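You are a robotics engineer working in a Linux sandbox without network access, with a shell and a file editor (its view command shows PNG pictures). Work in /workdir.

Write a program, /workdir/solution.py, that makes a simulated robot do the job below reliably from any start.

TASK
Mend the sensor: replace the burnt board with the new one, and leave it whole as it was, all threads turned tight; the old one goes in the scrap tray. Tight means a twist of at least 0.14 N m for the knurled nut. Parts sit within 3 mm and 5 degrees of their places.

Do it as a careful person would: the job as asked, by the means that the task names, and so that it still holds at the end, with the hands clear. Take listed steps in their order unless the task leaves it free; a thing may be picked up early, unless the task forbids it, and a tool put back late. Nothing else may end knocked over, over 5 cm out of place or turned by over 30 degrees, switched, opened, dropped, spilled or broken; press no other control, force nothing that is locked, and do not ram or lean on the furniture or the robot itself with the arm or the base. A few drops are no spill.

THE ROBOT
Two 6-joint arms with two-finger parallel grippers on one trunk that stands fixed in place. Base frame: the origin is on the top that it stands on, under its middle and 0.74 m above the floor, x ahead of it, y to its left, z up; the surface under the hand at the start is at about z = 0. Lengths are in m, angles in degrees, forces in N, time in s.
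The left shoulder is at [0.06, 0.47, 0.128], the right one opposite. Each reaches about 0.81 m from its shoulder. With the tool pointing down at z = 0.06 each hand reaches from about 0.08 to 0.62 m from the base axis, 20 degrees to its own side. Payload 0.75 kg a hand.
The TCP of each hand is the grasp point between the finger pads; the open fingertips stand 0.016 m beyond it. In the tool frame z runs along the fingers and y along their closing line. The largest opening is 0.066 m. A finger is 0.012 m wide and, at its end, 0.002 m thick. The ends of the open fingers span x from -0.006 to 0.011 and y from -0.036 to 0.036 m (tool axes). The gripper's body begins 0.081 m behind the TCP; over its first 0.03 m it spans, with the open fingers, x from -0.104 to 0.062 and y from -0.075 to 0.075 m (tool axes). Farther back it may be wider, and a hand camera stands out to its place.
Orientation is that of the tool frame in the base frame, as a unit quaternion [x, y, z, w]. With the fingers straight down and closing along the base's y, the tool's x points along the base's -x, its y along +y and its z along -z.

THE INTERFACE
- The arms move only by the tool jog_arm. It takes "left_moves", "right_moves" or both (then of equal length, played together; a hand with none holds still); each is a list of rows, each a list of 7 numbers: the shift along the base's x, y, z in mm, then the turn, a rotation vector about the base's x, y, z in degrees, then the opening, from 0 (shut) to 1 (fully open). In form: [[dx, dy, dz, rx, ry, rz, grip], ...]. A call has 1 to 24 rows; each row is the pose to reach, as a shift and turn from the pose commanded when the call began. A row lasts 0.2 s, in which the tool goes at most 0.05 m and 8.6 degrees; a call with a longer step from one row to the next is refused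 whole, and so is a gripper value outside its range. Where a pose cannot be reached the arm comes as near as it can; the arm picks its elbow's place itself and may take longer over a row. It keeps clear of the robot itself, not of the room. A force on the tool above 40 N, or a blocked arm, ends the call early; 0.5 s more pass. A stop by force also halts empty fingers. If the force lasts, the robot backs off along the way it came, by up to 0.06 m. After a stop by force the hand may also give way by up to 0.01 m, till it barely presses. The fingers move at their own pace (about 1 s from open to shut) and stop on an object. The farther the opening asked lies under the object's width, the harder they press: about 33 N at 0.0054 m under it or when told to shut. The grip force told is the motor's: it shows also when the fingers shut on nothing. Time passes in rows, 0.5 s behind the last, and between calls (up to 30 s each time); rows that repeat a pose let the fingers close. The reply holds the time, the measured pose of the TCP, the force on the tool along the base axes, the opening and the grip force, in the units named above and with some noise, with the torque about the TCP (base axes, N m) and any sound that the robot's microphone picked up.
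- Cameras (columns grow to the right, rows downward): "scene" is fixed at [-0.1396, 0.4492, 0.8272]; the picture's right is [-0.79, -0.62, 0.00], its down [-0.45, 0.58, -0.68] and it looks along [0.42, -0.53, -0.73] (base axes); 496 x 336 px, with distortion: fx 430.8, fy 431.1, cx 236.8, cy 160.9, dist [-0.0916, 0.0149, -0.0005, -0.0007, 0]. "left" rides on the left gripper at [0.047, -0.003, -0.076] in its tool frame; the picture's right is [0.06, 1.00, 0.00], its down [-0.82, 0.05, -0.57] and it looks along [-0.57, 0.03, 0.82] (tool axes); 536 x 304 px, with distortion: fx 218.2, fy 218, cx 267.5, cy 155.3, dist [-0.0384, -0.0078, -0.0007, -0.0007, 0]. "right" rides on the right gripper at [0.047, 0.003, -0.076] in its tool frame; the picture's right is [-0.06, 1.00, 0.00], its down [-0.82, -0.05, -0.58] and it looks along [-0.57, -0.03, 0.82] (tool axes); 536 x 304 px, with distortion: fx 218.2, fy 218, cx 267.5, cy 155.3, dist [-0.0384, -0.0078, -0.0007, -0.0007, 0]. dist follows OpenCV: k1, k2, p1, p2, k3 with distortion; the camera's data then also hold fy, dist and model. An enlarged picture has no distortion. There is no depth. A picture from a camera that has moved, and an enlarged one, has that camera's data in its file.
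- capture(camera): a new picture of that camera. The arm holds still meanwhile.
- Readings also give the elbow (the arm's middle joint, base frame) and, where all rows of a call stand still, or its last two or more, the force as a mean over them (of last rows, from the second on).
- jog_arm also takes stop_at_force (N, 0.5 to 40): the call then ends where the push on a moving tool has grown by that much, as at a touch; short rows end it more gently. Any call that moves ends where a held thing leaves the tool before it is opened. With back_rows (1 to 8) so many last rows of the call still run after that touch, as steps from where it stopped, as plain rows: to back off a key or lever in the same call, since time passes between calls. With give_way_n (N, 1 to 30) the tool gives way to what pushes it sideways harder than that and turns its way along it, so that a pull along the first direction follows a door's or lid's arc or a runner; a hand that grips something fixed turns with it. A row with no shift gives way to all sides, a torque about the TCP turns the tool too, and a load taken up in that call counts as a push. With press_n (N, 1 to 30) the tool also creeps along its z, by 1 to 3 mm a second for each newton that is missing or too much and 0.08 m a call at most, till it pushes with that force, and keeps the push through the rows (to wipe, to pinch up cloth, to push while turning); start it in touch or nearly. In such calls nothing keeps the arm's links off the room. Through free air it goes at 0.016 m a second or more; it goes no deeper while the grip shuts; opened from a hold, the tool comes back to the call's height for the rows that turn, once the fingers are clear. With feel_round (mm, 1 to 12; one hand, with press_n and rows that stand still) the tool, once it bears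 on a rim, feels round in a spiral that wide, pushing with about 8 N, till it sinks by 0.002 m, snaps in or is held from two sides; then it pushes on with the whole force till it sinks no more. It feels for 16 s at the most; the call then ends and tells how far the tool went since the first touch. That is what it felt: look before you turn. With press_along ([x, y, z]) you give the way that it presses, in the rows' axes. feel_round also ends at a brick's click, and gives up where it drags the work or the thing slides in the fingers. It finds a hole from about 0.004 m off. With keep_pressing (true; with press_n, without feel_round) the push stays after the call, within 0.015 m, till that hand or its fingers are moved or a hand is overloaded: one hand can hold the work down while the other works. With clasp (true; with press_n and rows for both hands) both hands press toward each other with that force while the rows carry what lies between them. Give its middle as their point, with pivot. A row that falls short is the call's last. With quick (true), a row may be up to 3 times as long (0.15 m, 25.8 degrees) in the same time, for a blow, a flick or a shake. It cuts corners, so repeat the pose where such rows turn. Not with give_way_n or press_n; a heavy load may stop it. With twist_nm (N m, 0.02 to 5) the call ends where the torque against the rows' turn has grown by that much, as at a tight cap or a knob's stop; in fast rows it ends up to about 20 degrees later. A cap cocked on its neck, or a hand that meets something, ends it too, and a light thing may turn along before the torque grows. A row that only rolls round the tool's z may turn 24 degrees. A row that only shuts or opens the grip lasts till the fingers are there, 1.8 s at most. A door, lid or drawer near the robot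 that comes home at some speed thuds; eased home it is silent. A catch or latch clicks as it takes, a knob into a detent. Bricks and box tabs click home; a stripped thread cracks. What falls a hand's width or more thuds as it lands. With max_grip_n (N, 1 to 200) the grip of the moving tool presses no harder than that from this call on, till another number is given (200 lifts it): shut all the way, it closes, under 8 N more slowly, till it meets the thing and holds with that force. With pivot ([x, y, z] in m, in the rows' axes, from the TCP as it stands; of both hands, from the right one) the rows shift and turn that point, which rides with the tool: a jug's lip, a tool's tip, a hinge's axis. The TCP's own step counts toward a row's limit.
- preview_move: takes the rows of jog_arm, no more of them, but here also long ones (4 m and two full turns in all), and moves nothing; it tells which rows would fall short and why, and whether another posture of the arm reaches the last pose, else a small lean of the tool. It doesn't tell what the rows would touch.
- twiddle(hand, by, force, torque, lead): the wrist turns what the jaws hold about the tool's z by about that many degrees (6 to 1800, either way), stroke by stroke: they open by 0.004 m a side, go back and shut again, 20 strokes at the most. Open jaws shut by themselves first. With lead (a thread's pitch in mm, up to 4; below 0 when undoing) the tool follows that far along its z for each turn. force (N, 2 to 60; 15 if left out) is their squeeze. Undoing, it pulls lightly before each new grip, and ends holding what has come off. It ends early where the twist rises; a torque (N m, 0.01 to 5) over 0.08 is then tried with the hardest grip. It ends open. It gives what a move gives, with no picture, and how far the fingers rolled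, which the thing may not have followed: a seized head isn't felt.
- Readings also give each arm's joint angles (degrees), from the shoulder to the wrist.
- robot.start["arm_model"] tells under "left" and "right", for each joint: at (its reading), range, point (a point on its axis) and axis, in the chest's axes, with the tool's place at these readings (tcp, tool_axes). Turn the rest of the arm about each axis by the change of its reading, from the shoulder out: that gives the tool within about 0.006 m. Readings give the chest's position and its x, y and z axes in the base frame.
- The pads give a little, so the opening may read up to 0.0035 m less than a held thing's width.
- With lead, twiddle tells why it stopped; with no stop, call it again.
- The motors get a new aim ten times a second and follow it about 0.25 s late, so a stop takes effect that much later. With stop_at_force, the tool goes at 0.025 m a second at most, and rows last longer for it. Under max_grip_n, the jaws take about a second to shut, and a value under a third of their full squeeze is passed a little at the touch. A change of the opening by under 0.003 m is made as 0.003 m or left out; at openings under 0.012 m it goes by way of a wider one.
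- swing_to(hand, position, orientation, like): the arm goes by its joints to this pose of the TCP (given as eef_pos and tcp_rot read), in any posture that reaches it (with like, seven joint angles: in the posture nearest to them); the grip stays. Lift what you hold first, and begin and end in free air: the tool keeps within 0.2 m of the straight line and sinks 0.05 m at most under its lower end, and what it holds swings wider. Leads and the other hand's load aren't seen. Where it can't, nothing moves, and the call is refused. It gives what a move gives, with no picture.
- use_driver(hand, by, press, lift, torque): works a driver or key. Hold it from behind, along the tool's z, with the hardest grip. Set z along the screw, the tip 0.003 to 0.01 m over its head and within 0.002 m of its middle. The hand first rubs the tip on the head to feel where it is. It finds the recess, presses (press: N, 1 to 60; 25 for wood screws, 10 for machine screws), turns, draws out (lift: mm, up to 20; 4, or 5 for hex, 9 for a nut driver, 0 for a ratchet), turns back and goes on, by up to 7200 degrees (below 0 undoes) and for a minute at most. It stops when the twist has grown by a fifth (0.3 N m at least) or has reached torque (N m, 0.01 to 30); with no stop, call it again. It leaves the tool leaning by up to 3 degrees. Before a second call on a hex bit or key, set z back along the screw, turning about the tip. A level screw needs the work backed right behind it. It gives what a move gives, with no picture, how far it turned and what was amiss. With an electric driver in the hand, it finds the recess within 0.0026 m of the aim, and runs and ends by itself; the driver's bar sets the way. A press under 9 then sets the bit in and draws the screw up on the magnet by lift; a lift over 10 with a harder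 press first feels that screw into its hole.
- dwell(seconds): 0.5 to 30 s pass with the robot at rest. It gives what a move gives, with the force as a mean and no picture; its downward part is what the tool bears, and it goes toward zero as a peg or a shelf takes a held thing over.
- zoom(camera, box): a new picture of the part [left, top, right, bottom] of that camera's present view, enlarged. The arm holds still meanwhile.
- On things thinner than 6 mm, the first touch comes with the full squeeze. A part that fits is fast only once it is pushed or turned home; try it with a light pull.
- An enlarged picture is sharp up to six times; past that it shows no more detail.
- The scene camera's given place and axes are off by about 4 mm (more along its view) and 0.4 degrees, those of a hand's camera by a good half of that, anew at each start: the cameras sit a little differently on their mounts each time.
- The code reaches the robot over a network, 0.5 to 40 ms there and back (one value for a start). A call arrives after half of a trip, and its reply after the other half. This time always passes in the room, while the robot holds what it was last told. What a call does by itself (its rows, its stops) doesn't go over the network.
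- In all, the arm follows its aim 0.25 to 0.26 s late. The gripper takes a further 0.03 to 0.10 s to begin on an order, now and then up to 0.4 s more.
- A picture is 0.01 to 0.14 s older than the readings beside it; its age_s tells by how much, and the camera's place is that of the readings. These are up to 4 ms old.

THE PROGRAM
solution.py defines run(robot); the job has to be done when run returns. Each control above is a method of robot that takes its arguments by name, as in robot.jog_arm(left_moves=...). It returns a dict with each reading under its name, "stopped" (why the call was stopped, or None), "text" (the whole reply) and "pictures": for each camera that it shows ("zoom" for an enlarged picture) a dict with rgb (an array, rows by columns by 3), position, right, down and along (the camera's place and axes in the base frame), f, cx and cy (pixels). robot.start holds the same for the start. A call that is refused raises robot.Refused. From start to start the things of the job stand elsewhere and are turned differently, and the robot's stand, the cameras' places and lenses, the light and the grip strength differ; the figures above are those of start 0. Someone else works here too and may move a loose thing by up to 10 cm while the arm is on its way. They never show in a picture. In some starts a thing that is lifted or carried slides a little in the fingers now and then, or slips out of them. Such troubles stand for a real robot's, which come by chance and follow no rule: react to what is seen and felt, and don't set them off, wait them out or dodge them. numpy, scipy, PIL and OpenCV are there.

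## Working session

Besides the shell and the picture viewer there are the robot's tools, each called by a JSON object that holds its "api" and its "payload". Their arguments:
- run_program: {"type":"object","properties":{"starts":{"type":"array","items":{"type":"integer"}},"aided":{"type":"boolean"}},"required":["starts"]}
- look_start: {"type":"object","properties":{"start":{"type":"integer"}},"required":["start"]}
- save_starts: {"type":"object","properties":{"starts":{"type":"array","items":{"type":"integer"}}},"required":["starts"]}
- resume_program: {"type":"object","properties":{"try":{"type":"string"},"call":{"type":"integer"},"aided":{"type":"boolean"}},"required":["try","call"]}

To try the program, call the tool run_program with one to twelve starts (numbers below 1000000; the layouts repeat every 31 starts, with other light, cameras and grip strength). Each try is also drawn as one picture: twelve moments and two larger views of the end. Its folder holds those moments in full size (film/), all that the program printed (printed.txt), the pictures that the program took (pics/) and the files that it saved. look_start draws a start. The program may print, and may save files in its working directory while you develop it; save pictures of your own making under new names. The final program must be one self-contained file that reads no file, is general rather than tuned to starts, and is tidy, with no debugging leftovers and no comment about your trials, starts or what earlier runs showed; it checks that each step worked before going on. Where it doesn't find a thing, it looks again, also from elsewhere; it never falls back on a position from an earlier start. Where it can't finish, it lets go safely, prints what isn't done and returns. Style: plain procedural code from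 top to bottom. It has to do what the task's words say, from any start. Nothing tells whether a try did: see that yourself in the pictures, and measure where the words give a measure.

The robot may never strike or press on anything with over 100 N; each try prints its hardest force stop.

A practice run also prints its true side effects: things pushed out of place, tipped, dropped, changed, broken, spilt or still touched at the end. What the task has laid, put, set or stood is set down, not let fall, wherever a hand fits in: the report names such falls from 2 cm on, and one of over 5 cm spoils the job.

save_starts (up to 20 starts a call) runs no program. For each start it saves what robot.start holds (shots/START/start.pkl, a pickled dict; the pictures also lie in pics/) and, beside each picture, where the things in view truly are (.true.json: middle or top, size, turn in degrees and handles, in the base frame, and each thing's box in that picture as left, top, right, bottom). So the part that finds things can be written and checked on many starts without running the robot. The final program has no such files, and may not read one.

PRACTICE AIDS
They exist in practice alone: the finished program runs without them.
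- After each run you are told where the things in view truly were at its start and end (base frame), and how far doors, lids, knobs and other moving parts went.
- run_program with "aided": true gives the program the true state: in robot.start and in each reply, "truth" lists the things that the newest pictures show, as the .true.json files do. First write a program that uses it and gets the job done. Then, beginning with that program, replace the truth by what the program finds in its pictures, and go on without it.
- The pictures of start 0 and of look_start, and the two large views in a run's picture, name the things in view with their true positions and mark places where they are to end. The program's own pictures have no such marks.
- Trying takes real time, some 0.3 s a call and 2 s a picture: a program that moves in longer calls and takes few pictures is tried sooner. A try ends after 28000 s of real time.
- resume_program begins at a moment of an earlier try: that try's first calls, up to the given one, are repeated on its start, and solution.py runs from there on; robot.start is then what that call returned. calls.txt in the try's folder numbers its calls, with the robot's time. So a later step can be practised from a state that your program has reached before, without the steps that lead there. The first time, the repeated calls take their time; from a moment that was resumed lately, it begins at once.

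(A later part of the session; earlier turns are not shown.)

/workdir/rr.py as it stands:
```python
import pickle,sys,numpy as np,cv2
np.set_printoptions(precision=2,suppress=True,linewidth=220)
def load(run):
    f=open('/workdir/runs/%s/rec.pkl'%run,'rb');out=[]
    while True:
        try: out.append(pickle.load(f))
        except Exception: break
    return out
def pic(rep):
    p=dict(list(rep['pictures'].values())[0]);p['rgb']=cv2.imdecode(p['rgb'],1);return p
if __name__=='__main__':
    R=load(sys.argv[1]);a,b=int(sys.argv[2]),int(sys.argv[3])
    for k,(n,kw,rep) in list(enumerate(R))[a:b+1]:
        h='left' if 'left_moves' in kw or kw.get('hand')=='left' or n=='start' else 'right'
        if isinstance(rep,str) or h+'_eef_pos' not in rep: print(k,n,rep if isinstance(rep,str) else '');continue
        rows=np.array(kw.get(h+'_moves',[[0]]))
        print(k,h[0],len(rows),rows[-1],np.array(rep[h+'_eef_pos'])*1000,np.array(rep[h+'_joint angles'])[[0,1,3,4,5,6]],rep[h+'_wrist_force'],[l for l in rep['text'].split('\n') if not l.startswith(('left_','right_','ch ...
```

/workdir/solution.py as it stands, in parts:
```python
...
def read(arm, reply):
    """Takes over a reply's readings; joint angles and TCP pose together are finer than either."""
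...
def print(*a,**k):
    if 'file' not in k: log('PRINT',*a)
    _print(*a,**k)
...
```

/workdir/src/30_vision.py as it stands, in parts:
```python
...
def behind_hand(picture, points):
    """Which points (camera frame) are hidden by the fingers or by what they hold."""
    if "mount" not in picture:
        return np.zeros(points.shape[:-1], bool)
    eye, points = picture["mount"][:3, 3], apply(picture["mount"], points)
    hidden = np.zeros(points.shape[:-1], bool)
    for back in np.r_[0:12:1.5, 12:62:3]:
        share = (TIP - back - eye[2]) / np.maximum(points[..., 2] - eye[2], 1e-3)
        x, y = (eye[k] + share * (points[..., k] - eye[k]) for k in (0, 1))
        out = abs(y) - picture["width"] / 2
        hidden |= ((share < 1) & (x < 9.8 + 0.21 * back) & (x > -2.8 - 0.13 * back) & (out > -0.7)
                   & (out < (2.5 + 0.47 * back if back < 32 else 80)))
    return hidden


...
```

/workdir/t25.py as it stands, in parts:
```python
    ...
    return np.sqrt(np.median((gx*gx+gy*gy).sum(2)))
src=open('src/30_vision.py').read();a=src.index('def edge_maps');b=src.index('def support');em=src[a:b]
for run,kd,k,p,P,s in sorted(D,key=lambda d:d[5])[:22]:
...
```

```bash
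cd /workdir && python3 rr.py 048_start1884 368 372; python3 rr.py 048_start1884 392 397; cat t2.py; python3 t2.py 048_start1884 392 398 "sensor base" "gel carrier" "acrylic window"; python3 rr.py 048_start1866 316 319; grep -c "passed its limit" runs/04[02458]_*/log.txt | grep -v ":0"
```

```text
368 l 1 [-0.97  3.47 -2.32  0.74  0.21  0.08  1.  ] [150.4  71.3  81. ] [ 75.   13.8 100.8   5.   63.7 -39. ] [1.4, -5.1, -1.7] ["left joints allow a turn about the tool's z of: [130.0, -210.0]"]
369 l 1 [ 0.33 -2.65 -3.9   0.1   0.3  -0.16  1.  ] [149.   71.5  81.4] [ 75.   13.8 100.7   5.4  63.9 -39.3] [-1.9, 7.1, -0.8] ["left joints allow a turn about the tool's z of: [130.0, -210.0]"]
370 l 2 [ 0.  0.  0. -0.  0. -0.  0.] [149.3  71.3  81.6] [ 75.   13.8 100.7   5.3  63.9 -39.3] [-1.7, 3.7, -0.4] ["left joints allow a turn about the tool's z of: [130.0, -210.0]"]
371 l 7 [-0.96 -1.12 37.53 -0.85  0.11 -0.52  0.  ] [149.5  71.1 107.2] [ 74.9  12.5  97.3   5.3  69.4 -39.4] [0.1, -0.7, -5.6] ["left joints allow a turn about the tool's z of: [130.0, -210.0]"]
372 l 1 [-0.35 -0.07 14.03  0.72  0.28 -0.44  0.  ] [149.6  69.9 120.6] [ 74.9  12.3  94.9   5.3  72.6 -39.2] [0.2, -0.8, -5.7] ["left joints allow a turn about the tool's z of: [130.0, -210.0]"]
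392 l 1 [-0.26  2.31  1.12  0.61  0.06  0.04  1.  ] [151.4  71.7  72.8] [ 75.   13.8 102.6   4.9  60.9 -39. ] [2.5, -5.8, -3.4] ["left joints allow a turn about the tool's z of: [130.0, -210.0]"]
393 l 1 [-2.41  1.97 -7.    0.73  0.39 -0.26  1.  ] [150.5  72.6  72.7] [ 75.   13.8 102.6   4.9  61.  -38.9] [2.5, -4.9, 0.1] ["left joints allow a turn about the tool's z of: [130.0, -210.0]"]
394 l 2 [ 0.  0.  0.  0. -0.  0.  0.] [149.   72.9  72.4] [ 75.2  13.8 102.8   5.   60.9 -38.7] [1.1, -6.5, 0.6] ["left joints allow a turn about the tool's z of: [130.0, -210.0]"]
395 l 9 [-1.84  0.14 44.05 -0.71  0.06 -0.54  0.  ] [146.7  78.9 101.6] [ 75.3  11.5  99.8   4.6  68.  -38.8] [0.2, 0.1, 3.7] ["left joints allow a turn about the tool's z of: [130.0, -210.0]", 'stops so far: 1, the hardest at 40 N', 'stopped in row 9 (left hand): the force on the tool passed its limit at 40 N (the readings are from after the stop); the commanded pose is now the measured one']
396 l 1 [-1.34  1.46 30.78 -0.62 -0.02 -0.39  0.  ] [145.   84.1 119.8] [ 75.2  10.2  98.1   5.   72.3 -38.8] [-0.4, -0.7, -5.3] ["left joints allow a turn about the tool's z of: [130.0, -210.0]", 'stops so far: 1, the hardest at 40 N']
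397 l 12 [202.55  14.67  -1.69   0.7    2.65  66.4    0.  ] [346.1  95.8 124.5] [50.7 22.1 79.4  4.7 76.   3.4] [-7.1, 8.0, -3.3] ["left joints allow a turn about the tool's z of: [170.0, -170.0]", 'stops so far: 1, the hardest at 40 N']
import rr,sys
run=sys.argv[1];a,b=int(sys.argv[2]),int(sys.argv[3]);names=sys.argv[4:]
for k,(n,kw,rep) in list(enumerate(rr.load(run)))[a:b+1]:
    if n in('zoom','capture') and rep.get('truth'):
        print(k,[(t['name'].split()[-1],[round(1000*c,1) for c in t['centre']],t['yaw'],t['tilt']) for t in rep['truth'] if any(m in t['name'] for m in names)])
316 r 1 [-0.36  5.31 12.6   2.28 -0.26 -0.16  1.  ] [162.3 -42.2  66. ] [75.3 21.6 91.8  3.  67.  40.5] [-0.3, -2.3, -2.9] ["right joints allow a turn about the tool's z of: [130.0, -210.0]"]
317 r 1 [ 0.99 -3.55 -6.57 -1.12  0.12  0.15  1.  ] [162.6 -41.7  66.1] [75.3 21.6 91.8  3.  66.9 40.3] [1.2, 4.1, 1.3] ["right joints allow a turn about the tool's z of: [130.0, -210.0]"]
318 r 2 [ 0.  0.  0. -0.  0. -0.  0.] [162.6 -41.8  66. ] [75.3 21.6 91.8  3.  66.9 40.3] [1.8, 3.9, 1.1] ["right joints allow a turn about the tool's z of: [130.0, -210.0]"]
319 r 1 [ 0.3   0.39  0.01  0.12 -0.04  0.16  0.  ] [162.6 -41.8  66. ] [75.3 21.6 91.8  3.  66.9 40.3] [1.7, 3.7, 1.1] ["right joints allow a turn about the tool's z of: [130.0, -210.0]"]
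runs/040_start626/log.txt:10
runs/042_start937/log.txt:10
runs/048_start1884/log.txt:1
```

```bash
cd /workdir && cat t6.py; for r in 036 037 040 042 044 045 048; do python3 t6.py $r; done 2>&1 | cut -c1-260
```

```text
import rr,glob,os,re,sys,numpy as np
TN={'new board':'board','window':'acrylic window','bezel':'sensor bezel','near nut':'knurled nut','far nut':'knurled nut'}
for f in sorted(glob.glob('runs/%s_*/log.txt'%sys.argv[1])):
    run=f.split('/')[1];L=open(f).read().split('\n');R=None
    for l in L:
        m=re.match(r'\[(\d+) .*the (.*) slipped from',l)
        if not m: continue
        R=R or rr.load(run);n=int(m.group(1));name=TN.get(m.group(2),m.group(2))
        side='left' if 'left_moves' in R[n][1] else 'right'
        print(run,n,m.group(2),(R[n][2]['stopped'] or '')[:20],'rows',len(R[n][1][side+'_moves']))
        print('     ',[(k,round(R[k][2]['time_s'],1),(np.array(R[k][2][side+'_eef_pos'])*1000).round().astype(int).tolist(),round(R[k][2][side+'_grip_width']*1000)) for k in range(n-5,n+1) if R[k][0]=='jog_arm'])
        for k in range(n+1,min(n+60,len(R))):
            T=[t for t in (R[k][2].get('truth') or []) if t['name'] in(name,'sensor base')] if R[k][0] in('zoom','capture') else []
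            if any(t['name']==name for t in T): print('      lands',[(t['name'],[round(1000*c) for c in t['centre']],t['yaw'],t['tilt']) for t in T]);break
036_start21 622 gel carrier stopped in row 3 (le rows 3
      [(617, 702.0, [201, 212, 38], 66), (618, 703.5, [201, 214, 17], 66), (619, 704.2, [201, 214, 16], 66), (620, 706.1, [201, 214, 16], 43), (621, 707.4, [201, 213, 31], 43), (622, 709.3, [203, 212, 121], 0)]
      lands [('sensor base', [180, 34, 41], -141.0, 0), ('gel carrier', [202, 216, 10], -65.0, 0)]
036_start27 408 burnt board stopped in row 14 (r rows 14
      [(403, 479.9, [223, -19, 58], 66), (404, 481.4, [223, -20, 42], 66), (405, 482.1, [224, -20, 38], 66), (406, 482.8, [223, -21, 38], 66), (407, 484.1, [223, -21, 38], 49), (408, 487.8, [222, -20, 102], 0)]
      lands [('sensor base', [221, -10, 41], -111.0, 0), ('burnt board', [221, -11, 28], -111.0, 0)]
036_start28 500 window stopped in row 1 (le rows 3
      [(495, 591.1, [338, 151, 39], 66), (496, 592.6, [339, 152, 17], 66), (497, 593.4, [339, 152, 17], 66), (498, 595.2, [339, 152, 17], 49), (499, 596.5, [339, 153, 30], 46), (500, 597.6, [339, 152, 36], 0)]
      lands [('sensor base', [204, 95, 41], -108.0, 0), ('acrylic window', [340, 150, 4], -49.0, 0)]
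036_start7 646 bezel stopped in row 3 (le rows 3
      [(641, 735.4, [247, 193, 16], 66), (642, 736.4, [249, 192, 17], 66), (643, 737.1, [250, 191, 17], 66), (644, 738.4, [250, 192, 17], 49), (645, 739.8, [250, 192, 32], 49), (646, 741.6, [249, 192, 122], 0)]
      lands [('sensor base', [327, 24, 41], -92.0, 0), ('sensor bezel', [252, 190, 4], -55.0, 0)]
037_start312 270 bezel stopped in row 1 (ri rows 6
      [(265, 333.9, [133, -148, 78], 66), (266, 334.6, [132, -148, 78], 66), (267, 335.9, [132, -148, 78], 49), (268, 337.8, [132, -147, 108], 49), (269, 338.5, [133, -146, 125], 50), (270, 339.7, [147, -139, 126], 0)]
      lands [('sensor base', [145, -152, 41], -135.0, 0), ('sensor bezel', [91, -97, 4], -131.0, 180)]
037_start323 581 gel carrier stopped in row 4 (ri rows 4
      [(576, 675.9, [131, -258, 37], 66), (577, 677.4, [130, -256, 16], 66), (578, 678.1, [131, -257, 17], 66), (579, 678.9, [130, -257, 17], 66), (580, 680.2, [130, -256, 17], 43), (581, 682.1, [131, -252, 34], 0)]
      lands [('sensor base', [286, -71, 41], -43.0, 0), ('gel carrier', [127, -252, 10], -107.0, 0)]
037_start327 520 bezel stopped in row 3 (le rows 3
      [(515, 651.3, [289, 152, 16], 66), (516, 652.2, [289, 153, 17], 66), (517, 652.9, [289, 152, 17], 66), (518, 654.2, [290, 152, 17], 49), (519, 655.5, [291, 152, 30], 49), (520, 657.5, [292, 149, 119], 0)]
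      lands [('sensor base', [134, 170, 41], -154.0, 0), ('sensor bezel', [292, 152, 4], -64.0, 0)]
040_start626 499 window stopped in row 4 (ri rows 4
      [(494, 593.5, [163, -229, 17], 66), (495, 594.3, [165, -227, 16], 66), (496, 595.0, [166, -226, 18], 66), (497, 595.8, [166, -225, 19], 66), (498, 597.1, [166, -226, 18], 49), (499, 599.1, [164, -229, 32], 0)]
      lands [('sensor base', [159, -38, 41], -143.0, 0), ('acrylic window', [165, -223, 4], -115.0, 0)]
040_start626 792 far nut stopped in row 3 (ri rows 3
      [(787, 901.8, [248, -94, 21], 41), (788, 902.5, [248, -94, 18], 41), (789, 903.2, [248, -94, 18], 41), (790, 904.6, [249, -94, 18], 18), (791, 905.9, [249, -94, 32], 18), (792, 907.6, [247, -95, 118], 0)]
      lands [('sensor base', [160, -39, 41], -144.0, 0), ('knurled nut', [191, -17, 73], 106.0, 0), ('knurled nut', [174, -131, 7], 7.0, 180)]
040_start630 571 bezel stopped in row 3 (ri rows 3
      [(566, 648.0, [88, -202, 39], 66), (567, 649.5, [89, -203, 19], 66), (568, 650.2, [88, -203, 19], 66), (569, 651.5, [89, -202, 19], 49), (570, 652.9, [88, -201, 35], 49), (571, 654.6, [86, -197, 125], 0)]
      lands [('sensor base', [150, -42, 41], -135.0, 0), ('sensor bezel', [91, -193, 4], -98.0, 0)]
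040_start632 284 bezel stopped in row 1 (le rows 5
      [(279, 368.4, [157, 79, 116], 49), (280, 371.6, [290, 125, 120], 49), (281, 372.7, [286, 124, 58], 49), (283, 374.3, [286, 125, 27], 49), (284, 375.3, [286, 125, 27], 0)]
      lands [('sensor base', [156, 77, 41], -126.0, 0), ('sensor bezel', [287, 121, 4], -57.0, 0)]
040_start641 583 bezel stopped in row 3 (le rows 3
      [(578, 675.6, [240, 171, 18], 66), (579, 676.3, [240, 174, 17], 66), (580, 677.0, [239, 174, 17], 66), (581, 678.6, [239, 174, 17], 49), (582, 679.9, [239, 174, 33], 49), (583, 681.9, [242, 174, 124], 0)]
      lands [('sensor base', [180, 34, 41], -141.0, 0), ('sensor bezel', [242, 182, 4], -61.0, 0)]
042_start626 564 gel carrier stopped in row 1 (ri rows 9
      [(559, 665.4, [89, -182, 18], 66), (560, 666.7, [90, -182, 18], 43), (561, 668.0, [89, -181, 33], 43), (562, 669.1, [88, -179, 122], 44), (564, 670.4, [91, -178, 125], 0)]
      lands [('sensor base', [159, -37, 41], -143.0, 0), ('gel carrier', [90, -178, 10], -95.0, 0)]
042_start930 584 gel carrier stopped in row 4 (le rows 4
      [(580, 677.5, [338, 126, 38], 66), (581, 679.1, [339, 126, 19], 66), (582, 679.8, [339, 126, 19], 66), (583, 681.6, [340, 126, 19], 43), (584, 683.2, [340, 125, 32], 27)]
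      lands [('sensor base', [185, 66, 41], -121.0, 0), ('gel carrier', [338, 123, 10], -52.0, 0)]
042_start937 287 far nut stopped in row 2 (le rows 2
      [(282, 363.3, [234, 99, 103], 18), (283, 364.9, [264, 210, 112], 18), (284, 366.1, [262, 211, 84], 17), (285, 367.0, [262, 211, 84], 17), (286, 369.4, [261, 213, 116], 17), (287, 370.4, [257, 212, 101], 0)]
      lands [('sensor base', [250, 206, 41], 121.0, 0), ('knurled nut', [333, 152, 7], -99.0, 0), ('knurled nut', [231, 239, 79], -41.0, 0)]
044_start1251 354 lamp frame stopped in row 7 (ri rows 12
      [(349, 429.2, [150, -26, 47], 66), (350, 430.0, [150, -27, 46], 66), (351, 431.8, [150, -26, 47], 43), (352, 435.0, [151, -26, 101], 43), (353, 435.7, [151, -25, 115], 43), (354, 438.1, [301, -169, 119], 0)]
      lands [('sensor base', [154, -38, 41], -113.0, 0), ('lamp frame', [263, -141, 32], -118.0, 0)]
044_start1266 412 new board stopped in row 2 (le rows 3
      [(407, 498.9, [294, 192, 18], 49), (408, 500.3, [294, 191, 32], 49), (409, 501.4, [294, 188, 123], 49), (411, 503.7, [197, 40, 119], 49), (412, 505.1, [197, 39, 94], 0)]
      lands [('sensor base', [120, -157, 41], -144.0, 0), ('board', [209, 27, 8], -126.0, 0)]
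045_start1550 303 gel carrier stopped in row 9 (le rows 9
      [(298, 386.5, [183, 71, 89], 66), (299, 387.2, [184, 70, 88], 66), (300, 388.8, [184, 70, 67], 66), (301, 389.5, [184, 70, 66], 66), (302, 390.8, [184, 70, 67], 43), (303, 393.9, [184, 68, 103], 0)]
      lands [('sensor base', [186, 66, 41], -121.0, 0), ('gel carrier', [186, 66, 61], -121.0, 0)]
045_start1550 379 lamp frame stopped in row 2 (le rows 4
      [(374, 466.1, [183, 68, 106], 43), (375, 466.9, [184, 67, 116], 43), (376, 469.4, [243, 338, 125], 43), (377, 470.5, [238, 339, 58], 43), (379, 471.9, [239, 339, 56], 0)]
      lands [('sensor base', [186, 66, 41], -121.0, 0), ('lamp frame', [235, 343, 7], -81.0, 0)]
045_start1555 322 window stopped in row 10 (r rows 10
      [(317, 401.7, [147, -44, 61], 66), (318, 402.4, [145, -46, 60], 66), (319, 403.2, [144, -44, 61], 66), (320, 403.9, [144, -44, 61], 66), (321, 405.2, [144, -44, 61], 49), (322, 408.4, [145, -43, 104], 0)]
      lands [('sensor base', [143, -44, 41], -115.0, 0), ('acrylic window', [143, -43, 47], -115.0, 0)]
045_start1560 518 gel carrier stopped in row 11 (r rows 11
      [(513, 620.8, [314, -38, 21], 66), (514, 622.6, [313, -37, 22], 43), (515, 623.9, [313, -37, 32], 43), (516, 625.3, [312, -37, 123], 43), (518, 628.9, [202, -125, 138], 0)]
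      lands [('sensor base', [150, -42, 41], -135.0, 0), ('gel carrier', [215, -127, 16], -134.0, 8)]
045_start1562 548 gel carrier stopped in row 1 (le rows 3
      [(543, 660.8, [160, 242, 17], 66), (544, 661.5, [160, 240, 18], 66), (545, 662.2, [160, 240, 19], 66), (546, 664.1, [160, 240, 19], 43), (547, 665.4, [161, 239, 35], 44), (548, 666.5, [161, 239, 44], 0)]
      lands [('sensor base', [156, 78, 41], -127.0, 0), ('gel carrier', [163, 242, 10], -66.0, 0)]
045_start1566 295 bezel stopped in row 9 (le rows 14
      [(290, 380.1, [101, 186, 77], 66), (291, 380.9, [101, 186, 77], 66), (292, 382.2, [101, 186, 77], 49), (293, 384.2, [101, 185, 106], 49), (294, 384.9, [101, 184, 120], 49), (295, 387.6, [200, 124, 117], 0)]
      lands [('sensor base', [109, 197, 41], -137.0, 0), ('sensor bezel', [178, 148, 20], -113.0, 5)]
048_start1878 314 bezel stopped in row 7 (ri rows 7
      [(309, 377.6, [175, -44, 95], 66), (310, 379.1, [173, -44, 76], 66), (311, 379.8, [173, -45, 74], 66), (312, 380.5, [173, -45, 74], 66), (313, 381.8, [173, -45, 73], 49), (314, 384.2, [172, -44, 100], 0)]
      lands [('sensor base', [175, -44, 41], -134.0, 0), ('sensor bezel', [174, -44, 63], -134.0, 0)]
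048_start1884 304 far nut stopped in row 4 (le rows 4
      [(299, 374.9, [134, 40, 102], 18), (300, 375.6, [134, 41, 102], 18), (301, 379.4, [133, 40, 101], 18), (302, 380.1, [133, 40, 101], 18), (304, 382.4, [133, 40, 110], 0)]
      lands [('sensor base', [160, 79, 41], -118.0, 0), ('knurled nut', [101, 181, 7], -152.0, 0), ('knurled nut', [141, 46, 79], -30.0, 0)]
```

```bash
cd /workdir && python3 - <<'EOF'
p='src/30_vision.py';s=open(p).read()
s=s.replace('''    if "mount" not in picture:
        return np.zeros(points.shape[:-1], bool)
''','')
open(p,'w').write(s)
EOF
cat src/*.py > solution.py && python3 - <<'EOF'
import ast,re
s=open('/workdir/solution.py').read();t=ast.parse(s)
names=[n.name for n in t.body if isinstance(n,(ast.FunctionDef,ast.ClassDef))]
for n in t.body:
    if isinstance(n,ast.Assign):
        names+=[x.id for tg in n.targets for x in ast.walk(tg) if isinstance(x,ast.Name)]
print('unused',[n for n in names if len(re.findall(r'\b%s\b'%n,s))<2],'dups',{n for n in names if names.count(n)>1})
for f in ast.walk(t):
    if isinstance(f,ast.FunctionDef):
        loads={x.id for x in ast.walk(f) if isinstance(x,ast.Name) and isinstance(x.ctx,ast.Load)}
        stores={x.id for x in ast.walk(f) if isinstance(x,ast.Name) and isinstance(x.ctx,ast.Store)}|{a.arg for a in f.args.args}
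        if stores-loads-{'_'}: print(f.name,stores-loads-{'_'})
print(max(map(len,s.split('\n'))),s.count('\n'),re.findall(r'truth|open\(|pickle|trial\b|TODO',s))
EOF
grep -n "behind_hand\|edges(" solution.py
```

```text
unused ['run'] dups {'FALLEN'}
120 1725 ['trial', 'trial']
365:def behind_hand(picture, points):
434:def edges(picture, T, shape):
458:    keep = inside(picture, project(picture, seen), 3) & ~behind(shape, points, eye) & ~behind_hand(picture, seen)
563:    edges_at = edges_at or (lambda T: edges(picture, T, shape))
576:def finger_edges(width):
592:    found = match(picture, tool(arm), [], (2.5, 2.5, 2.5, 0.1, 0.1, 0.1), lambda T: finger_edges(arm["width"]))
722:    return pixels, ahead & inside(picture, pixels, 2) & ~behind_hand(picture, seen)
808:            whole = len(edges(dict(picture, width=200), found["seen"], thing["shape"])[0]) + 1
```

```bash
cd /workdir && sed -i 's/\btrials\b/hints/g; s/\btrial\b/hint/g' src/40_parts.py && cat src/*.py > solution.py && python3 -m py_compile solution.py && grep -n "hint" solution.py && rm -rf old/src_049 && cp -r src old/src_049 && md5sum solution.py && ls runs | grep -c "start21[789]"
```

```text
791:    hints = []
800:            hints += [(scores[k], places[keep[k]]) for k in np.argsort(-scores)[:40] if scores[k] > 0.25]
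802:    for score, place in sorted(hints, key=lambda hint: -hint[0]):
489aa4e20497893bd303179d04b4afb8  solution.py
0
```

{"api": "run_program", "payload": {"starts": [2170,2172,2173,2175,2178,2179,2180,2182,2183,2186,2189,2190]}}

```text
start 2170: the program ran to its end; ended at 1170 s after 1015 calls; force stops 0; side effects: none; picture: runs/049_start2170/film.png
truly, at the start (base frame, m): sensor base middle [0.186, 0.066, 0.041], turned -121.0 degrees; board middle [0.33, 0.262, 0.008], turned -96.0 degrees; lamp frame middle [0.186, 0.066, 0.036], turned -121.0 degrees; acrylic window middle [0.186, 0.066, 0.047], turned -121.0 degrees; gel carrier middle [0.186, 0.066, 0.06], turned -121.0 degrees; sensor bezel middle [0.186, 0.066, 0.063], turned -121.0 degrees; knurled nut middle [0.205, 0.098, 0.073], turned -121.0 degrees; knurled nut middle [0.166, 0.033, 0.073], turned -121.0 degrees; burnt board middle [0.186, 0.066, 0.028], turned -121.0 degrees; scrap top [0.312, -0.246, 0.004], turned -110.0 degrees; touch sensor leaflet middle [0.534, 0.088, 0.133], turned -81.0 degrees; scrap tray middle [0.312, -0.246, 0.013], turned -110.0 degrees; backdrop cloth middle [0.324, 0.508, 0.02], its own corners [[0.223, 0.583, 0.005], [0.269, 0.487, 0.001], [0.374, 0.417, 0.001], [0.364, 0.628, 0.001]], 28% lying open
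truly, at the end (base frame, m): sensor base middle [0.185, 0.066, 0.041], turned -121.0 degrees; board middle [0.185, 0.066, 0.027], turned -121.0 degrees; lamp frame middle [0.185, 0.065, 0.036], turned -121.0 degrees; acrylic window middle [0.185, 0.066, 0.047], turned -121.0 degrees; gel carrier middle [0.185, 0.066, 0.06], turned -122.0 degrees; sensor bezel middle [0.185, 0.066, 0.063], turned -122.0 degrees; knurled nut middle [0.205, 0.099, 0.073], turned 134.0 degrees; knurled nut middle [0.165, 0.034, 0.073], turned 125.0 degrees; burnt board middle [0.312, -0.246, 0.012], turned -110.0 degrees; scrap top [0.312, -0.246, 0.004], turned -110.0 degrees; backdrop cloth middle [0.324, 0.508, 0.02], its own corners [[0.223, 0.583, 0.005], [0.269, 0.487, 0.001], [0.374, 0.417, 0.001], [0.364, 0.628, 0.001]], 28% lying open; scrap tray middle [0.312, -0.246, 0.013], turned -110.0 degrees
Trying again: the window slipped from the fingers
Trying again: the fingers did not get the lamp frame
The sensor is mended, both nuts are tight and the burnt board is in the scrap tray.

start 2172: the program ran to its end; ended at 1069 s after 944 calls; force stops 0; side effects: none; picture: runs/049_start2172/film.png
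truly, at the start (base frame, m): sensor base middle [0.144, -0.151, 0.041], turned -133.0 degrees; board middle [0.311, 0.21, 0.008], turned -89.0 degrees; lamp frame middle [0.144, -0.151, 0.036], turned -133.0 degrees; acrylic window middle [0.144, -0.151, 0.047], turned -133.0 degrees; gel carrier middle [0.144, -0.151, 0.06], turned -133.0 degrees; sensor bezel middle [0.144, -0.151, 0.063], turned -133.0 degrees; knurled nut middle [0.171, -0.123, 0.073], turned -133.0 degrees; knurled nut middle [0.118, -0.179, 0.073], turned -133.0 degrees; burnt board middle [0.144, -0.151, 0.028], turned -133.0 degrees; scrap top [0.334, -0.361, 0.004], turned -120.0 degrees; backdrop cloth middle [0.324, 0.408, 0.02], its own corners [[0.223, 0.483, 0.005], [0.269, 0.387, 0.001], [0.374, 0.317, 0.001], [0.364, 0.528, 0.001]], 28% lying open; scrap tray middle [0.334, -0.361, 0.013], turned -120.0 degrees
truly, at the end (base frame, m): sensor base middle [0.143, -0.153, 0.041], turned -131.0 degrees; board middle [0.143, -0.153, 0.027], turned -130.0 degrees; lamp frame middle [0.143, -0.153, 0.036], turned -131.0 degrees; acrylic window middle [0.143, -0.152, 0.047], turned -131.0 degrees; gel carrier middle [0.143, -0.152, 0.06], turned -131.0 degrees; sensor bezel middle [0.144, -0.152, 0.063], turned -131.0 degrees; knurled nut middle [0.168, -0.124, 0.073], turned 128.0 degrees; knurled nut middle [0.118, -0.182, 0.073], turned 146.0 degrees; burnt board middle [0.334, -0.361, 0.012], turned -120.0 degrees; scrap top [0.334, -0.361, 0.004], turned -120.0 degrees; backdrop cloth middle [0.324, 0.408, 0.02], its own corners [[0.223, 0.483, 0.005], [0.269, 0.387, 0.001], [0.374, 0.317, 0.001], [0.364, 0.528, 0.001]], 28% lying open; scrap tray middle [0.334, -0.361, 0.013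], turned -120.0 degrees
The sensor is mended, both nuts are tight and the burnt board is in the scrap tray.

start 2173: the program ran to its end; ended at 1091 s after 902 calls; force stops 0; side effects: none; picture: runs/049_start2173/film.png
truly, at the start (base frame, m): sensor base middle [0.222, 0.017, 0.041], turned -112.0 degrees; board middle [0.328, 0.316, 0.008], turned -89.0 degrees; lamp frame middle [0.222, 0.017, 0.036], turned -112.0 degrees; acrylic window middle [0.222, 0.017, 0.047], turned -112.0 degrees; gel carrier middle [0.222, 0.017, 0.06], turned -112.0 degrees; sensor bezel middle [0.222, 0.017, 0.063], turned -112.0 degrees; knurled nut middle [0.236, 0.053, 0.073], turned -112.0 degrees; knurled nut middle [0.208, -0.018, 0.073], turned -112.0 degrees; burnt board middle [0.222, 0.017, 0.028], turned -112.0 degrees; scrap top [0.32, -0.238, 0.004], turned -67.0 degrees; touch sensor leaflet middle [0.531, 0.128, 0.133], turned -83.0 degrees; scrap tray middle [0.32, -0.238, 0.013], turned -67.0 degrees
truly, at the end (base frame, m): sensor base middle [0.218, 0.018, 0.041], turned -115.0 degrees; board middle [0.218, 0.019, 0.027], turned -115.0 degrees; lamp frame middle [0.219, 0.019, 0.036], turned -115.0 degrees; acrylic window middle [0.218, 0.019, 0.047], turned -115.0 degrees; gel carrier middle [0.218, 0.018, 0.06], turned -115.0 degrees; sensor bezel middle [0.218, 0.018, 0.063], turned -115.0 degrees; knurled nut middle [0.235, 0.053, 0.073], turned 132.0 degrees; knurled nut middle [0.202, -0.016, 0.073], turned 133.0 degrees; burnt board middle [0.32, -0.239, 0.012], turned -67.0 degrees; scrap top [0.32, -0.238, 0.004], turned -67.0 degrees; backdrop cloth middle [0.324, 0.508, 0.02], its own corners [[0.223,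 0.583, 0.005], [0.269, 0.487, 0.001], [0.374, 0.417, 0.001], [0.364, 0.628, 0.001]], 28% lying open; scrap tray middle [0.32, -0.238, 0.013], turned -67.0 degrees
The sensor is mended, both nuts are tight and the burnt board is in the scrap tray.

start 2175: the program ran to its end; ended at 1075 s after 895 calls; force stops 0; side effects: none; picture: runs/049_start2175/film.png
truly, at the start (base frame, m): sensor base middle [0.143, -0.044, 0.041], turned -115.0 degrees; board middle [0.302, 0.282, 0.008], turned -96.0 degrees; lamp frame middle [0.143, -0.044, 0.036], turned -115.0 degrees; acrylic window middle [0.143, -0.044, 0.047], turned -115.0 degrees; gel carrier middle [0.143, -0.044, 0.06], turned -115.0 degrees; sensor bezel middle [0.143, -0.044, 0.063], turned -115.0 degrees; knurled nut middle [0.159, -0.009, 0.073], turned -115.0 degrees; knurled nut middle [0.126, -0.078, 0.073], turned -115.0 degrees; burnt board middle [0.143, -0.044, 0.028], turned -115.0 degrees; scrap top [0.303, -0.238, 0.004], turned -106.0 degrees; backdrop cloth middle [0.324, 0.508, 0.02], its own corners [[0.223, 0.583, 0.005], [0.269, 0.487, 0.001], [0.374, 0.417, 0.001], [0.364, 0.628, 0.001]], 28% lying open; scrap tray middle [0.303, -0.238, 0.013], turned -106.0 degrees
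truly, at the end (base frame, m): sensor base middle [0.141, -0.045, 0.041], turned -114.0 degrees; board middle [0.142, -0.046, 0.027], turned -114.0 degrees; lamp frame middle [0.142, -0.044, 0.036], turned -115.0 degrees; acrylic window middle [0.141, -0.044, 0.047], turned -114.0 degrees; gel carrier middle [0.141, -0.044, 0.06], turned -114.0 degrees; sensor bezel middle [0.142, -0.045, 0.063], turned -114.0 degrees; knurled nut middle [0.157, -0.01, 0.073], turned 180.0 degrees; knurled nut middle [0.126, -0.08, 0.073], turned 165.0 degrees; burnt board middle [0.304, -0.238, 0.012], turned -106.0 degrees; scrap top [0.303, -0.238, 0.004], turned -106.0 degrees; backdrop cloth middle [0.324, 0.508, 0.02], its own corners [[0.223, 0.583, 0.005], [0.269, 0.487, 0.001], [0.374, 0.417, 0.001], [0.364, 0.628, 0.001]], 28% lying open; scrap tray middle [0.303, -0.238, 0.013], turned -106.0 degrees
The sensor is mended, both nuts are tight and the burnt board is in the scrap tray.

start 2178: the program ran to its end; ended at 1114 s after 990 calls; force stops 0; side effects: none; picture: runs/049_start2178/film.png
truly, at the start (base frame, m): sensor base middle [0.156, 0.015, 0.041], turned -130.0 degrees; board middle [0.332, 0.251, 0.008], turned -107.0 degrees; lamp frame middle [0.156, 0.015, 0.036], turned -130.0 degrees; acrylic window middle [0.156, 0.015, 0.047], turned -130.0 degrees; gel carrier middle [0.156, 0.015, 0.06], turned -130.0 degrees; sensor bezel middle [0.156, 0.015, 0.063], turned -130.0 degrees; burnt board middle [0.156, 0.015, 0.028], turned -130.0 degrees; scrap top [0.299, -0.201, 0.004], turned -113.0 degrees; scrap tray middle [0.299, -0.201, 0.013], turned -113.0 degrees; touch sensor leaflet middle [0.53, 0.041, 0.133],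 turned -97.0 degrees; backdrop cloth middle [0.324, 0.508, 0.02], its own corners [[0.223, 0.583, 0.005], [0.269, 0.487, 0.001], [0.374, 0.417, 0.001], [0.364, 0.628, 0.001]], 28% lying open
truly, at the end (base frame, m): sensor base middle [0.156, 0.014, 0.041], turned -131.0 degrees; board middle [0.157, 0.014, 0.027], turned -131.0 degrees; lamp frame middle [0.157, 0.014, 0.036], turned -131.0 degrees; acrylic window middle [0.156, 0.013, 0.047], turned -131.0 degrees; gel carrier middle [0.156, 0.014, 0.06], turned -131.0 degrees; sensor bezel middle [0.157, 0.014, 0.063], turned -131.0 degrees; knurled nut middle [0.181, 0.043, 0.073], turned 129.0 degrees; burnt board middle [0.298, -0.2, 0.012], turned -112.0 degrees; scrap top [0.299, -0.201, 0.004], turned -113.0 degrees; backdrop cloth middle [0.324, 0.508, 0.02], its own corners [[0.223, 0.583, 0.005], [0.269, 0.487, 0.001], [0.374, 0.417, 0.001], [0.364, 0.628, 0.001]], 28% lying open; scrap tray middle [0.299, -0.201, 0.013], turned -113.0 degrees
Trying again: the fingers did not get the window
The sensor is mended, both nuts are tight and the burnt board is in the scrap tray.

start 2179: the program ran to its end; ended at 1237 s after 1001 calls; force stops 1, the hardest at 46 N; side effects: none; picture: runs/049_start2179/film.png
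truly, at the start (base frame, m): sensor base middle [0.143, 0.142, 0.041], turned -139.0 degrees; board middle [0.29, 0.269, 0.008], turned -106.0 degrees; lamp frame middle [0.143, 0.142, 0.036], turned -139.0 degrees; acrylic window middle [0.143, 0.142, 0.047], turned -139.0 degrees; gel carrier middle [0.143, 0.142, 0.06], turned -139.0 degrees; sensor bezel middle [0.143, 0.142, 0.063], turned -139.0 degrees; knurled nut middle [0.171, 0.167, 0.073], turned -139.0 degrees; knurled nut middle [0.114, 0.117, 0.073], turned -139.0 degrees; burnt board middle [0.143, 0.142, 0.028], turned -139.0 degrees; scrap top [0.333, -0.124, 0.004], turned -83.0 degrees; backdrop cloth middle [0.324, 0.508, 0.02], its own corners [[0.223, 0.583, 0.005], [0.269, 0.487, 0.001], [0.374, 0.417, 0.001], [0.364, 0.628, 0.001]], 28% lying open; scrap tray middle [0.333, -0.124, 0.013], turned -83.0 degrees
truly, at the end (base frame, m): sensor base middle [0.142, 0.144, 0.041], turned -137.0 degrees; board middle [0.142, 0.145, 0.027], turned -137.0 degrees; lamp frame middle [0.142, 0.144, 0.036], turned -138.0 degrees; acrylic window middle [0.141, 0.143, 0.047], turned -138.0 degrees; gel carrier middle [0.141, 0.144, 0.06], turned -137.0 degrees; sensor bezel middle [0.142, 0.144, 0.063], turned -138.0 degrees; knurled nut middle [0.17, 0.17, 0.073], turned 95.0 degrees; knurled nut middle [0.114, 0.118, 0.073], turned 26.0 degrees; burnt board middle [0.332, -0.123, 0.012], turned -83.0 degrees; scrap top [0.333, -0.124, 0.004], turned -83.0 degrees; backdrop cloth middle [0.324, 0.508, 0.02], its own corners [[0.223, 0.583, 0.005], [0.269, 0.487, 0.001], [0.374, 0.417, 0.001], [0.364, 0.628, 0.001]], 28% lying open
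Trying again: the fingers did not get the far nut
Trying again: the fingers met something on their way down
The sensor is mended, both nuts are tight and the burnt board is in the scrap tray.

start 2180: the program ran to its end; ended at 1139 s after 1020 calls; force stops 0; side effects: none; picture: runs/049_start2180/film.png
truly, at the start (base frame, m): sensor base middle [0.149, -0.041, 0.041], turned -134.0 degrees; board middle [0.291, 0.3, 0.008], turned -92.0 degrees; lamp frame middle [0.149, -0.041, 0.036], turned -134.0 degrees; acrylic window middle [0.149, -0.041, 0.047], turned -134.0 degrees; gel carrier middle [0.149, -0.041, 0.06], turned -134.0 degrees; sensor bezel middle [0.149, -0.041, 0.063], turned -134.0 degrees; knurled nut middle [0.176, -0.014, 0.073], turned -134.0 degrees; knurled nut middle [0.123, -0.069, 0.073], turned -134.0 degrees; burnt board middle [0.149, -0.041, 0.028], turned -134.0 degrees; scrap top [0.282, -0.213, 0.004], turned -100.0 degrees; scrap tray middle [0.282, -0.213, 0.013], turned -100.0 degrees; touch sensor leaflet middle [0.529, 0.148, 0.133], turned -100.0 degrees
truly, at the end (base frame, m): sensor base middle [0.151, -0.043, 0.041], turned -137.0 degrees; board middle [0.151, -0.044, 0.027], turned -137.0 degrees; lamp frame middle [0.152, -0.043, 0.036], turned -136.0 degrees; acrylic window middle [0.152, -0.044, 0.047], turned -137.0 degrees; gel carrier middle [0.152, -0.043, 0.06], turned -137.0 degrees; sensor bezel middle [0.151, -0.043, 0.063], turned -136.0 degrees; knurled nut middle [0.179, -0.017, 0.073], turned 124.0 degrees; knurled nut middle [0.124, -0.07, 0.073], turned 134.0 degrees; burnt board middle [0.283, -0.211, 0.012], turned -99.0 degrees; scrap top [0.282, -0.213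, 0.004], turned -100.0 degrees; backdrop cloth middle [0.324, 0.508, 0.02], its own corners [[0.223, 0.583, 0.005], [0.269, 0.487, 0.001], [0.374, 0.417, 0.001], [0.364, 0.628, 0.001]], 28% lying open; scrap tray middle [0.282, -0.213, 0.013], turned -100.0 degrees
The sensor is mended, both nuts are tight and the burnt board is in the scrap tray.

start 2182: the program ran to its end; ended at 1176 s after 1016 calls; force stops 0; side effects: none; picture: runs/049_start2182/film.png
truly, at the start (base frame, m): sensor base middle [0.157, 0.077, 0.041], turned -126.0 degrees; board middle [0.32, 0.244, 0.008], turned -105.0 degrees; lamp frame middle [0.157, 0.077, 0.036], turned -126.0 degrees; acrylic window middle [0.157, 0.077, 0.047], turned -126.0 degrees; gel carrier middle [0.157, 0.077, 0.06], turned -126.0 degrees; sensor bezel middle [0.157, 0.077, 0.063], turned -126.0 degrees; knurled nut middle [0.179, 0.108, 0.073], turned -126.0 degrees; knurled nut middle [0.134, 0.046, 0.073], turned -126.0 degrees; burnt board middle [0.157, 0.077, 0.028], turned -126.0 degrees; scrap top [0.301, -0.188, 0.004], turned -129.0 degrees; touch sensor leaflet middle [0.54, 0.126, 0.133], turned -89.0 degrees; scrap tray middle [0.301, -0.188, 0.013], turned -129.0 degrees; backdrop cloth middle [0.324, 0.458, 0.02], its own corners [[0.223, 0.533, 0.005], [0.269, 0.437, 0.001], [0.374, 0.367, 0.001], [0.364, 0.578, 0.001]], 28% lying open
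truly, at the end (base frame, m): sensor base middle [0.153, 0.079, 0.041], turned -130.0 degrees; board middle [0.153, 0.079, 0.027], turned -130.0 degrees; lamp frame middle [0.152, 0.078, 0.036], turned -130.0 degrees; acrylic window middle [0.153, 0.078, 0.047], turned -130.0 degrees; gel carrier middle [0.152, 0.078, 0.06], turned -130.0 degrees; sensor bezel middle [0.153, 0.079, 0.063], turned -130.0 degrees; knurled nut middle [0.177, 0.108, 0.073], turned 106.0 degrees; knurled nut middle [0.128, 0.049, 0.073], turned 108.0 degrees; burnt board middle [0.301, -0.187, 0.012], turned -129.0 degrees; scrap top [0.301, -0.188, 0.004], turned -129.0 degrees; backdrop cloth middle [0.324, 0.458, 0.02], its own corners [[0.223, 0.533, 0.005], [0.269, 0.437, 0.001], [0.374, 0.367, 0.001], [0.364, 0.578, 0.001]], 28% lying open; scrap tray middle [0.301, -0.188, 0.013], turned -129.0 degrees
Trying again: the right arm could not get its bearings
Trying again: the window slipped from the fingers
The sensor is mended, both nuts are tight and the burnt board is in the scrap tray.

start 2183: the program ran to its end; ended at 1085 s after 931 calls; force stops 0; side effects: none; picture: runs/049_start2183/film.png
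truly, at the start (base frame, m): sensor base middle [0.288, -0.07, 0.041], turned -45.0 degrees; board middle [0.248, 0.208, 0.008], turned -85.0 degrees; lamp frame middle [0.288, -0.07, 0.036], turned -45.0 degrees; acrylic window middle [0.288, -0.07, 0.047], turned -45.0 degrees; gel carrier middle [0.288, -0.07, 0.06], turned -45.0 degrees; sensor bezel middle [0.288, -0.07, 0.063], turned -45.0 degrees; knurled nut middle [0.261, -0.043, 0.073], turned -45.0 degrees; knurled nut middle [0.315, -0.097, 0.073], turned -45.0 degrees; burnt board middle [0.288, -0.07, 0.028], turned -45.0 degrees; scrap top [0.279, -0.331, 0.004], turned -78.0 degrees; scrap tray middle [0.279, -0.331, 0.013], turned -78.0 degrees; backdrop cloth middle [0.274, 0.408, 0.02], its own corners [[0.173, 0.483, 0.005], [0.219, 0.387, 0.001], [0.324, 0.317, 0.001], [0.314, 0.528, 0.001]], 28% lying open; touch sensor leaflet middle [0.505, -0.05, 0.133], turned -82.0 degrees
truly, at the end (base frame, m): sensor base middle [0.287, -0.072, 0.041], turned -46.0 degrees; board middle [0.287, -0.071, 0.027], turned -46.0 degrees; lamp frame middle [0.287, -0.071, 0.036], turned -47.0 degrees; acrylic window middle [0.287, -0.071, 0.047], turned -46.0 degrees; gel carrier middle [0.287, -0.071, 0.06], turned -46.0 degrees; sensor bezel middle [0.287, -0.071, 0.063], turned -46.0 degrees; knurled nut middle [0.261, -0.044, 0.073], turned -51.0 degrees; knurled nut middle [0.314, -0.099, 0.073], turned -23.0 degrees; burnt board middle [0.281, -0.33, 0.012], turned -78.0 degrees; scrap top [0.279, -0.331, 0.004], turned -78.0 degrees; backdrop cloth middle [0.274, 0.408, 0.02], its own corners [[0.173, 0.483, 0.005], [0.219, 0.387, 0.001], [0.324, 0.317, 0.001], [0.314, 0.528, 0.001]], 28%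 lying open; scrap tray middle [0.279, -0.331, 0.013], turned -78.0 degrees
The sensor is mended, both nuts are tight and the burnt board is in the scrap tray.

start 2186: the program ran to its end; ended at 1185 s after 1010 calls; force stops 1, the hardest at 40 N; side effects: none; picture: runs/049_start2186/film.png
truly, at the start (base frame, m): sensor base middle [0.11, 0.196, 0.041], turned -137.0 degrees; board middle [0.294, 0.298, 0.008], turned -90.0 degrees; lamp frame middle [0.11, 0.196, 0.036], turned -137.0 degrees; acrylic window middle [0.11, 0.196, 0.047], turned -137.0 degrees; gel carrier middle [0.11, 0.196, 0.06], turned -137.0 degrees; sensor bezel middle [0.11, 0.196, 0.063], turned -137.0 degrees; knurled nut middle [0.138, 0.222, 0.073], turned -137.0 degrees; knurled nut middle [0.083, 0.17, 0.073], turned -137.0 degrees; burnt board middle [0.11, 0.196, 0.028], turned -137.0 degrees; scrap top [0.268, -0.2, 0.004], turned -60.0 degrees; scrap tray middle [0.268, -0.2, 0.013], turned -60.0 degrees; backdrop cloth middle [0.324, 0.508, 0.02], its own corners [[0.223, 0.583, 0.005], [0.269, 0.487, 0.001], [0.374, 0.417, 0.001], [0.364, 0.628, 0.001]], 28% lying open; touch sensor leaflet middle [0.554, 0.133, 0.133], turned -92.0 degrees
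truly, at the end (base frame, m): sensor base middle [0.109, 0.199, 0.041], turned -135.0 degrees; board middle [0.109, 0.198, 0.027], turned -135.0 degrees; lamp frame middle [0.109, 0.198, 0.036], turned -135.0 degrees; acrylic window middle [0.108, 0.199, 0.047], turned -135.0 degrees; gel carrier middle [0.109, 0.199, 0.06], turned -135.0 degrees; sensor bezel middle [0.11, 0.199, 0.063], turned -135.0 degrees; knurled nut middle [0.136, 0.225, 0.073], turned 100.0 degrees; knurled nut middle [0.082, 0.172, 0.073], turned 98.0 degrees; burnt board middle [0.269, -0.198, 0.012], turned -60.0 degrees; scrap top [0.268, -0.2, 0.004], turned -60.0 degrees; backdrop cloth middle [0.324, 0.508, 0.02], its own corners [[0.223, 0.583, 0.005], [0.269, 0.487, 0.001], [0.374, 0.417, 0.001], [0.364, 0.628, 0.001]], 28% lying open; scrap tray middle [0.268, -0.2, 0.013], turned -60.0 degrees
Trying again: the fingers did not get the lamp frame
The sensor is mended, both nuts are tight and the burnt board is in the scrap tray.

start 2189: the program ran to its end; ended at 1104 s after 922 calls; force stops 0; side effects: none; picture: runs/049_start2189/film.png
truly, at the start (base frame, m): sensor base middle [0.154, 0.129, 0.041], turned -127.0 degrees; board middle [0.327, 0.257, 0.008], turned -106.0 degrees; lamp frame middle [0.154, 0.129, 0.036], turned -127.0 degrees; acrylic window middle [0.154, 0.129, 0.047], turned -127.0 degrees; gel carrier middle [0.154, 0.129, 0.06], turned -127.0 degrees; sensor bezel middle [0.154, 0.129, 0.063], turned -127.0 degrees; knurled nut middle [0.176, 0.159, 0.073], turned -127.0 degrees; knurled nut middle [0.131, 0.098, 0.073], turned -127.0 degrees; burnt board middle [0.154, 0.129, 0.028], turned -127.0 degrees; scrap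 top [0.289, -0.174, 0.004], turned -90.0 degrees; scrap tray middle [0.289, -0.174, 0.013], turned -90.0 degrees; backdrop cloth middle [0.324, 0.508, 0.02], its own corners [[0.223, 0.583, 0.005], [0.269, 0.487, 0.001], [0.374, 0.417, 0.001], [0.364, 0.628, 0.001]], 28% lying open; touch sensor leaflet middle [0.541, 0.151, 0.133], turned -87.0 degrees
truly, at the end (base frame, m): sensor base middle [0.153, 0.129, 0.041], turned -127.0 degrees; board middle [0.153, 0.13, 0.027], turned -128.0 degrees; lamp frame middle [0.153, 0.13, 0.036], turned -128.0 degrees; acrylic window middle [0.153, 0.13, 0.047], turned -127.0 degrees; gel carrier middle [0.153, 0.129, 0.06], turned -127.0 degrees; sensor bezel middle [0.153, 0.128, 0.063], turned -128.0 degrees; knurled nut middle [0.176, 0.159, 0.073], turned 111.0 degrees; knurled nut middle [0.13, 0.099, 0.073], turned 144.0 degrees; burnt board middle [0.288, -0.172, 0.012], turned -92.0 degrees; scrap top [0.289, -0.173, 0.004], turned -90.0 degrees; backdrop cloth middle [0.324, 0.508, 0.02], its own corners [[0.223, 0.583, 0.005], [0.269, 0.487, 0.001], [0.374, 0.417, 0.001], [0.364, 0.628, 0.001]], 28% lying open; scrap tray middle [0.289, -0.173, 0.013], turned -90.0 degrees
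The sensor is mended, both nuts are tight and the burnt board is in the scrap tray.

start 2190: the program ran to its end; ended at 1169 s after 1033 calls; force stops 0; side effects: none; picture: runs/049_start2190/film.png
truly, at the start (base frame, m): sensor base middle [0.345, 0.094, 0.041], turned -76.0 degrees; board middle [0.285, 0.286, 0.008], turned -82.0 degrees; lamp frame middle [0.345, 0.094, 0.036], turned -76.0 degrees; acrylic window middle [0.345, 0.094, 0.047], turned -76.0 degrees; gel carrier middle [0.345, 0.094, 0.06], turned -76.0 degrees; sensor bezel middle [0.345, 0.094, 0.063], turned -76.0 degrees; knurled nut middle [0.336, 0.131, 0.073], turned -76.0 degrees; knurled nut middle [0.354, 0.057, 0.073], turned -76.0 degrees; burnt board middle [0.345, 0.094, 0.028], turned -76.0 degrees; scrap top [0.277, -0.2, 0.004], turned -74.0 degrees; scrap tray middle [0.277, -0.2, 0.013], turned -74.0 degrees; touch sensor leaflet middle [0.548, 0.039, 0.133], turned -98.0 degrees; backdrop cloth middle [0.324, 0.508, 0.02], its own corners [[0.223, 0.583, 0.005], [0.269, 0.487, 0.001], [0.374, 0.417, 0.001], [0.364, 0.628, 0.001]], 28% lying open
truly, at the end (base frame, m): sensor base middle [0.343, 0.094, 0.041], turned -77.0 degrees; board middle [0.343, 0.093, 0.027], turned -77.0 degrees; lamp frame middle [0.344, 0.095, 0.036], turned -77.0 degrees; acrylic window middle [0.344, 0.093, 0.047], turned -77.0 degrees; gel carrier middle [0.344, 0.093, 0.06], turned -77.0 degrees; sensor bezel middle [0.344, 0.093, 0.063], turned -77.0 degrees; knurled nut middle [0.335, 0.131, 0.073], turned -158.0 degrees; knurled nut middle [0.352, 0.057, 0.073], turned -177.0 degrees; burnt board middle [0.275, -0.201, 0.012], turned -74.0 degrees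; scrap top [0.277, -0.2, 0.004], turned -74.0 degrees; backdrop cloth middle [0.324, 0.508, 0.02], its own corners [[0.223, 0.583, 0.005], [0.269, 0.487, 0.001], [0.374, 0.417, 0.001], [0.364, 0.628, 0.001]], 28% lying open; scrap tray middle [0.277, -0.2, 0.013], turned -74.0 degrees
Trying again: the near nut does not sit straight in the fingers
The sensor is mended, both nuts are tight and the burnt board is in the scrap tray.
```

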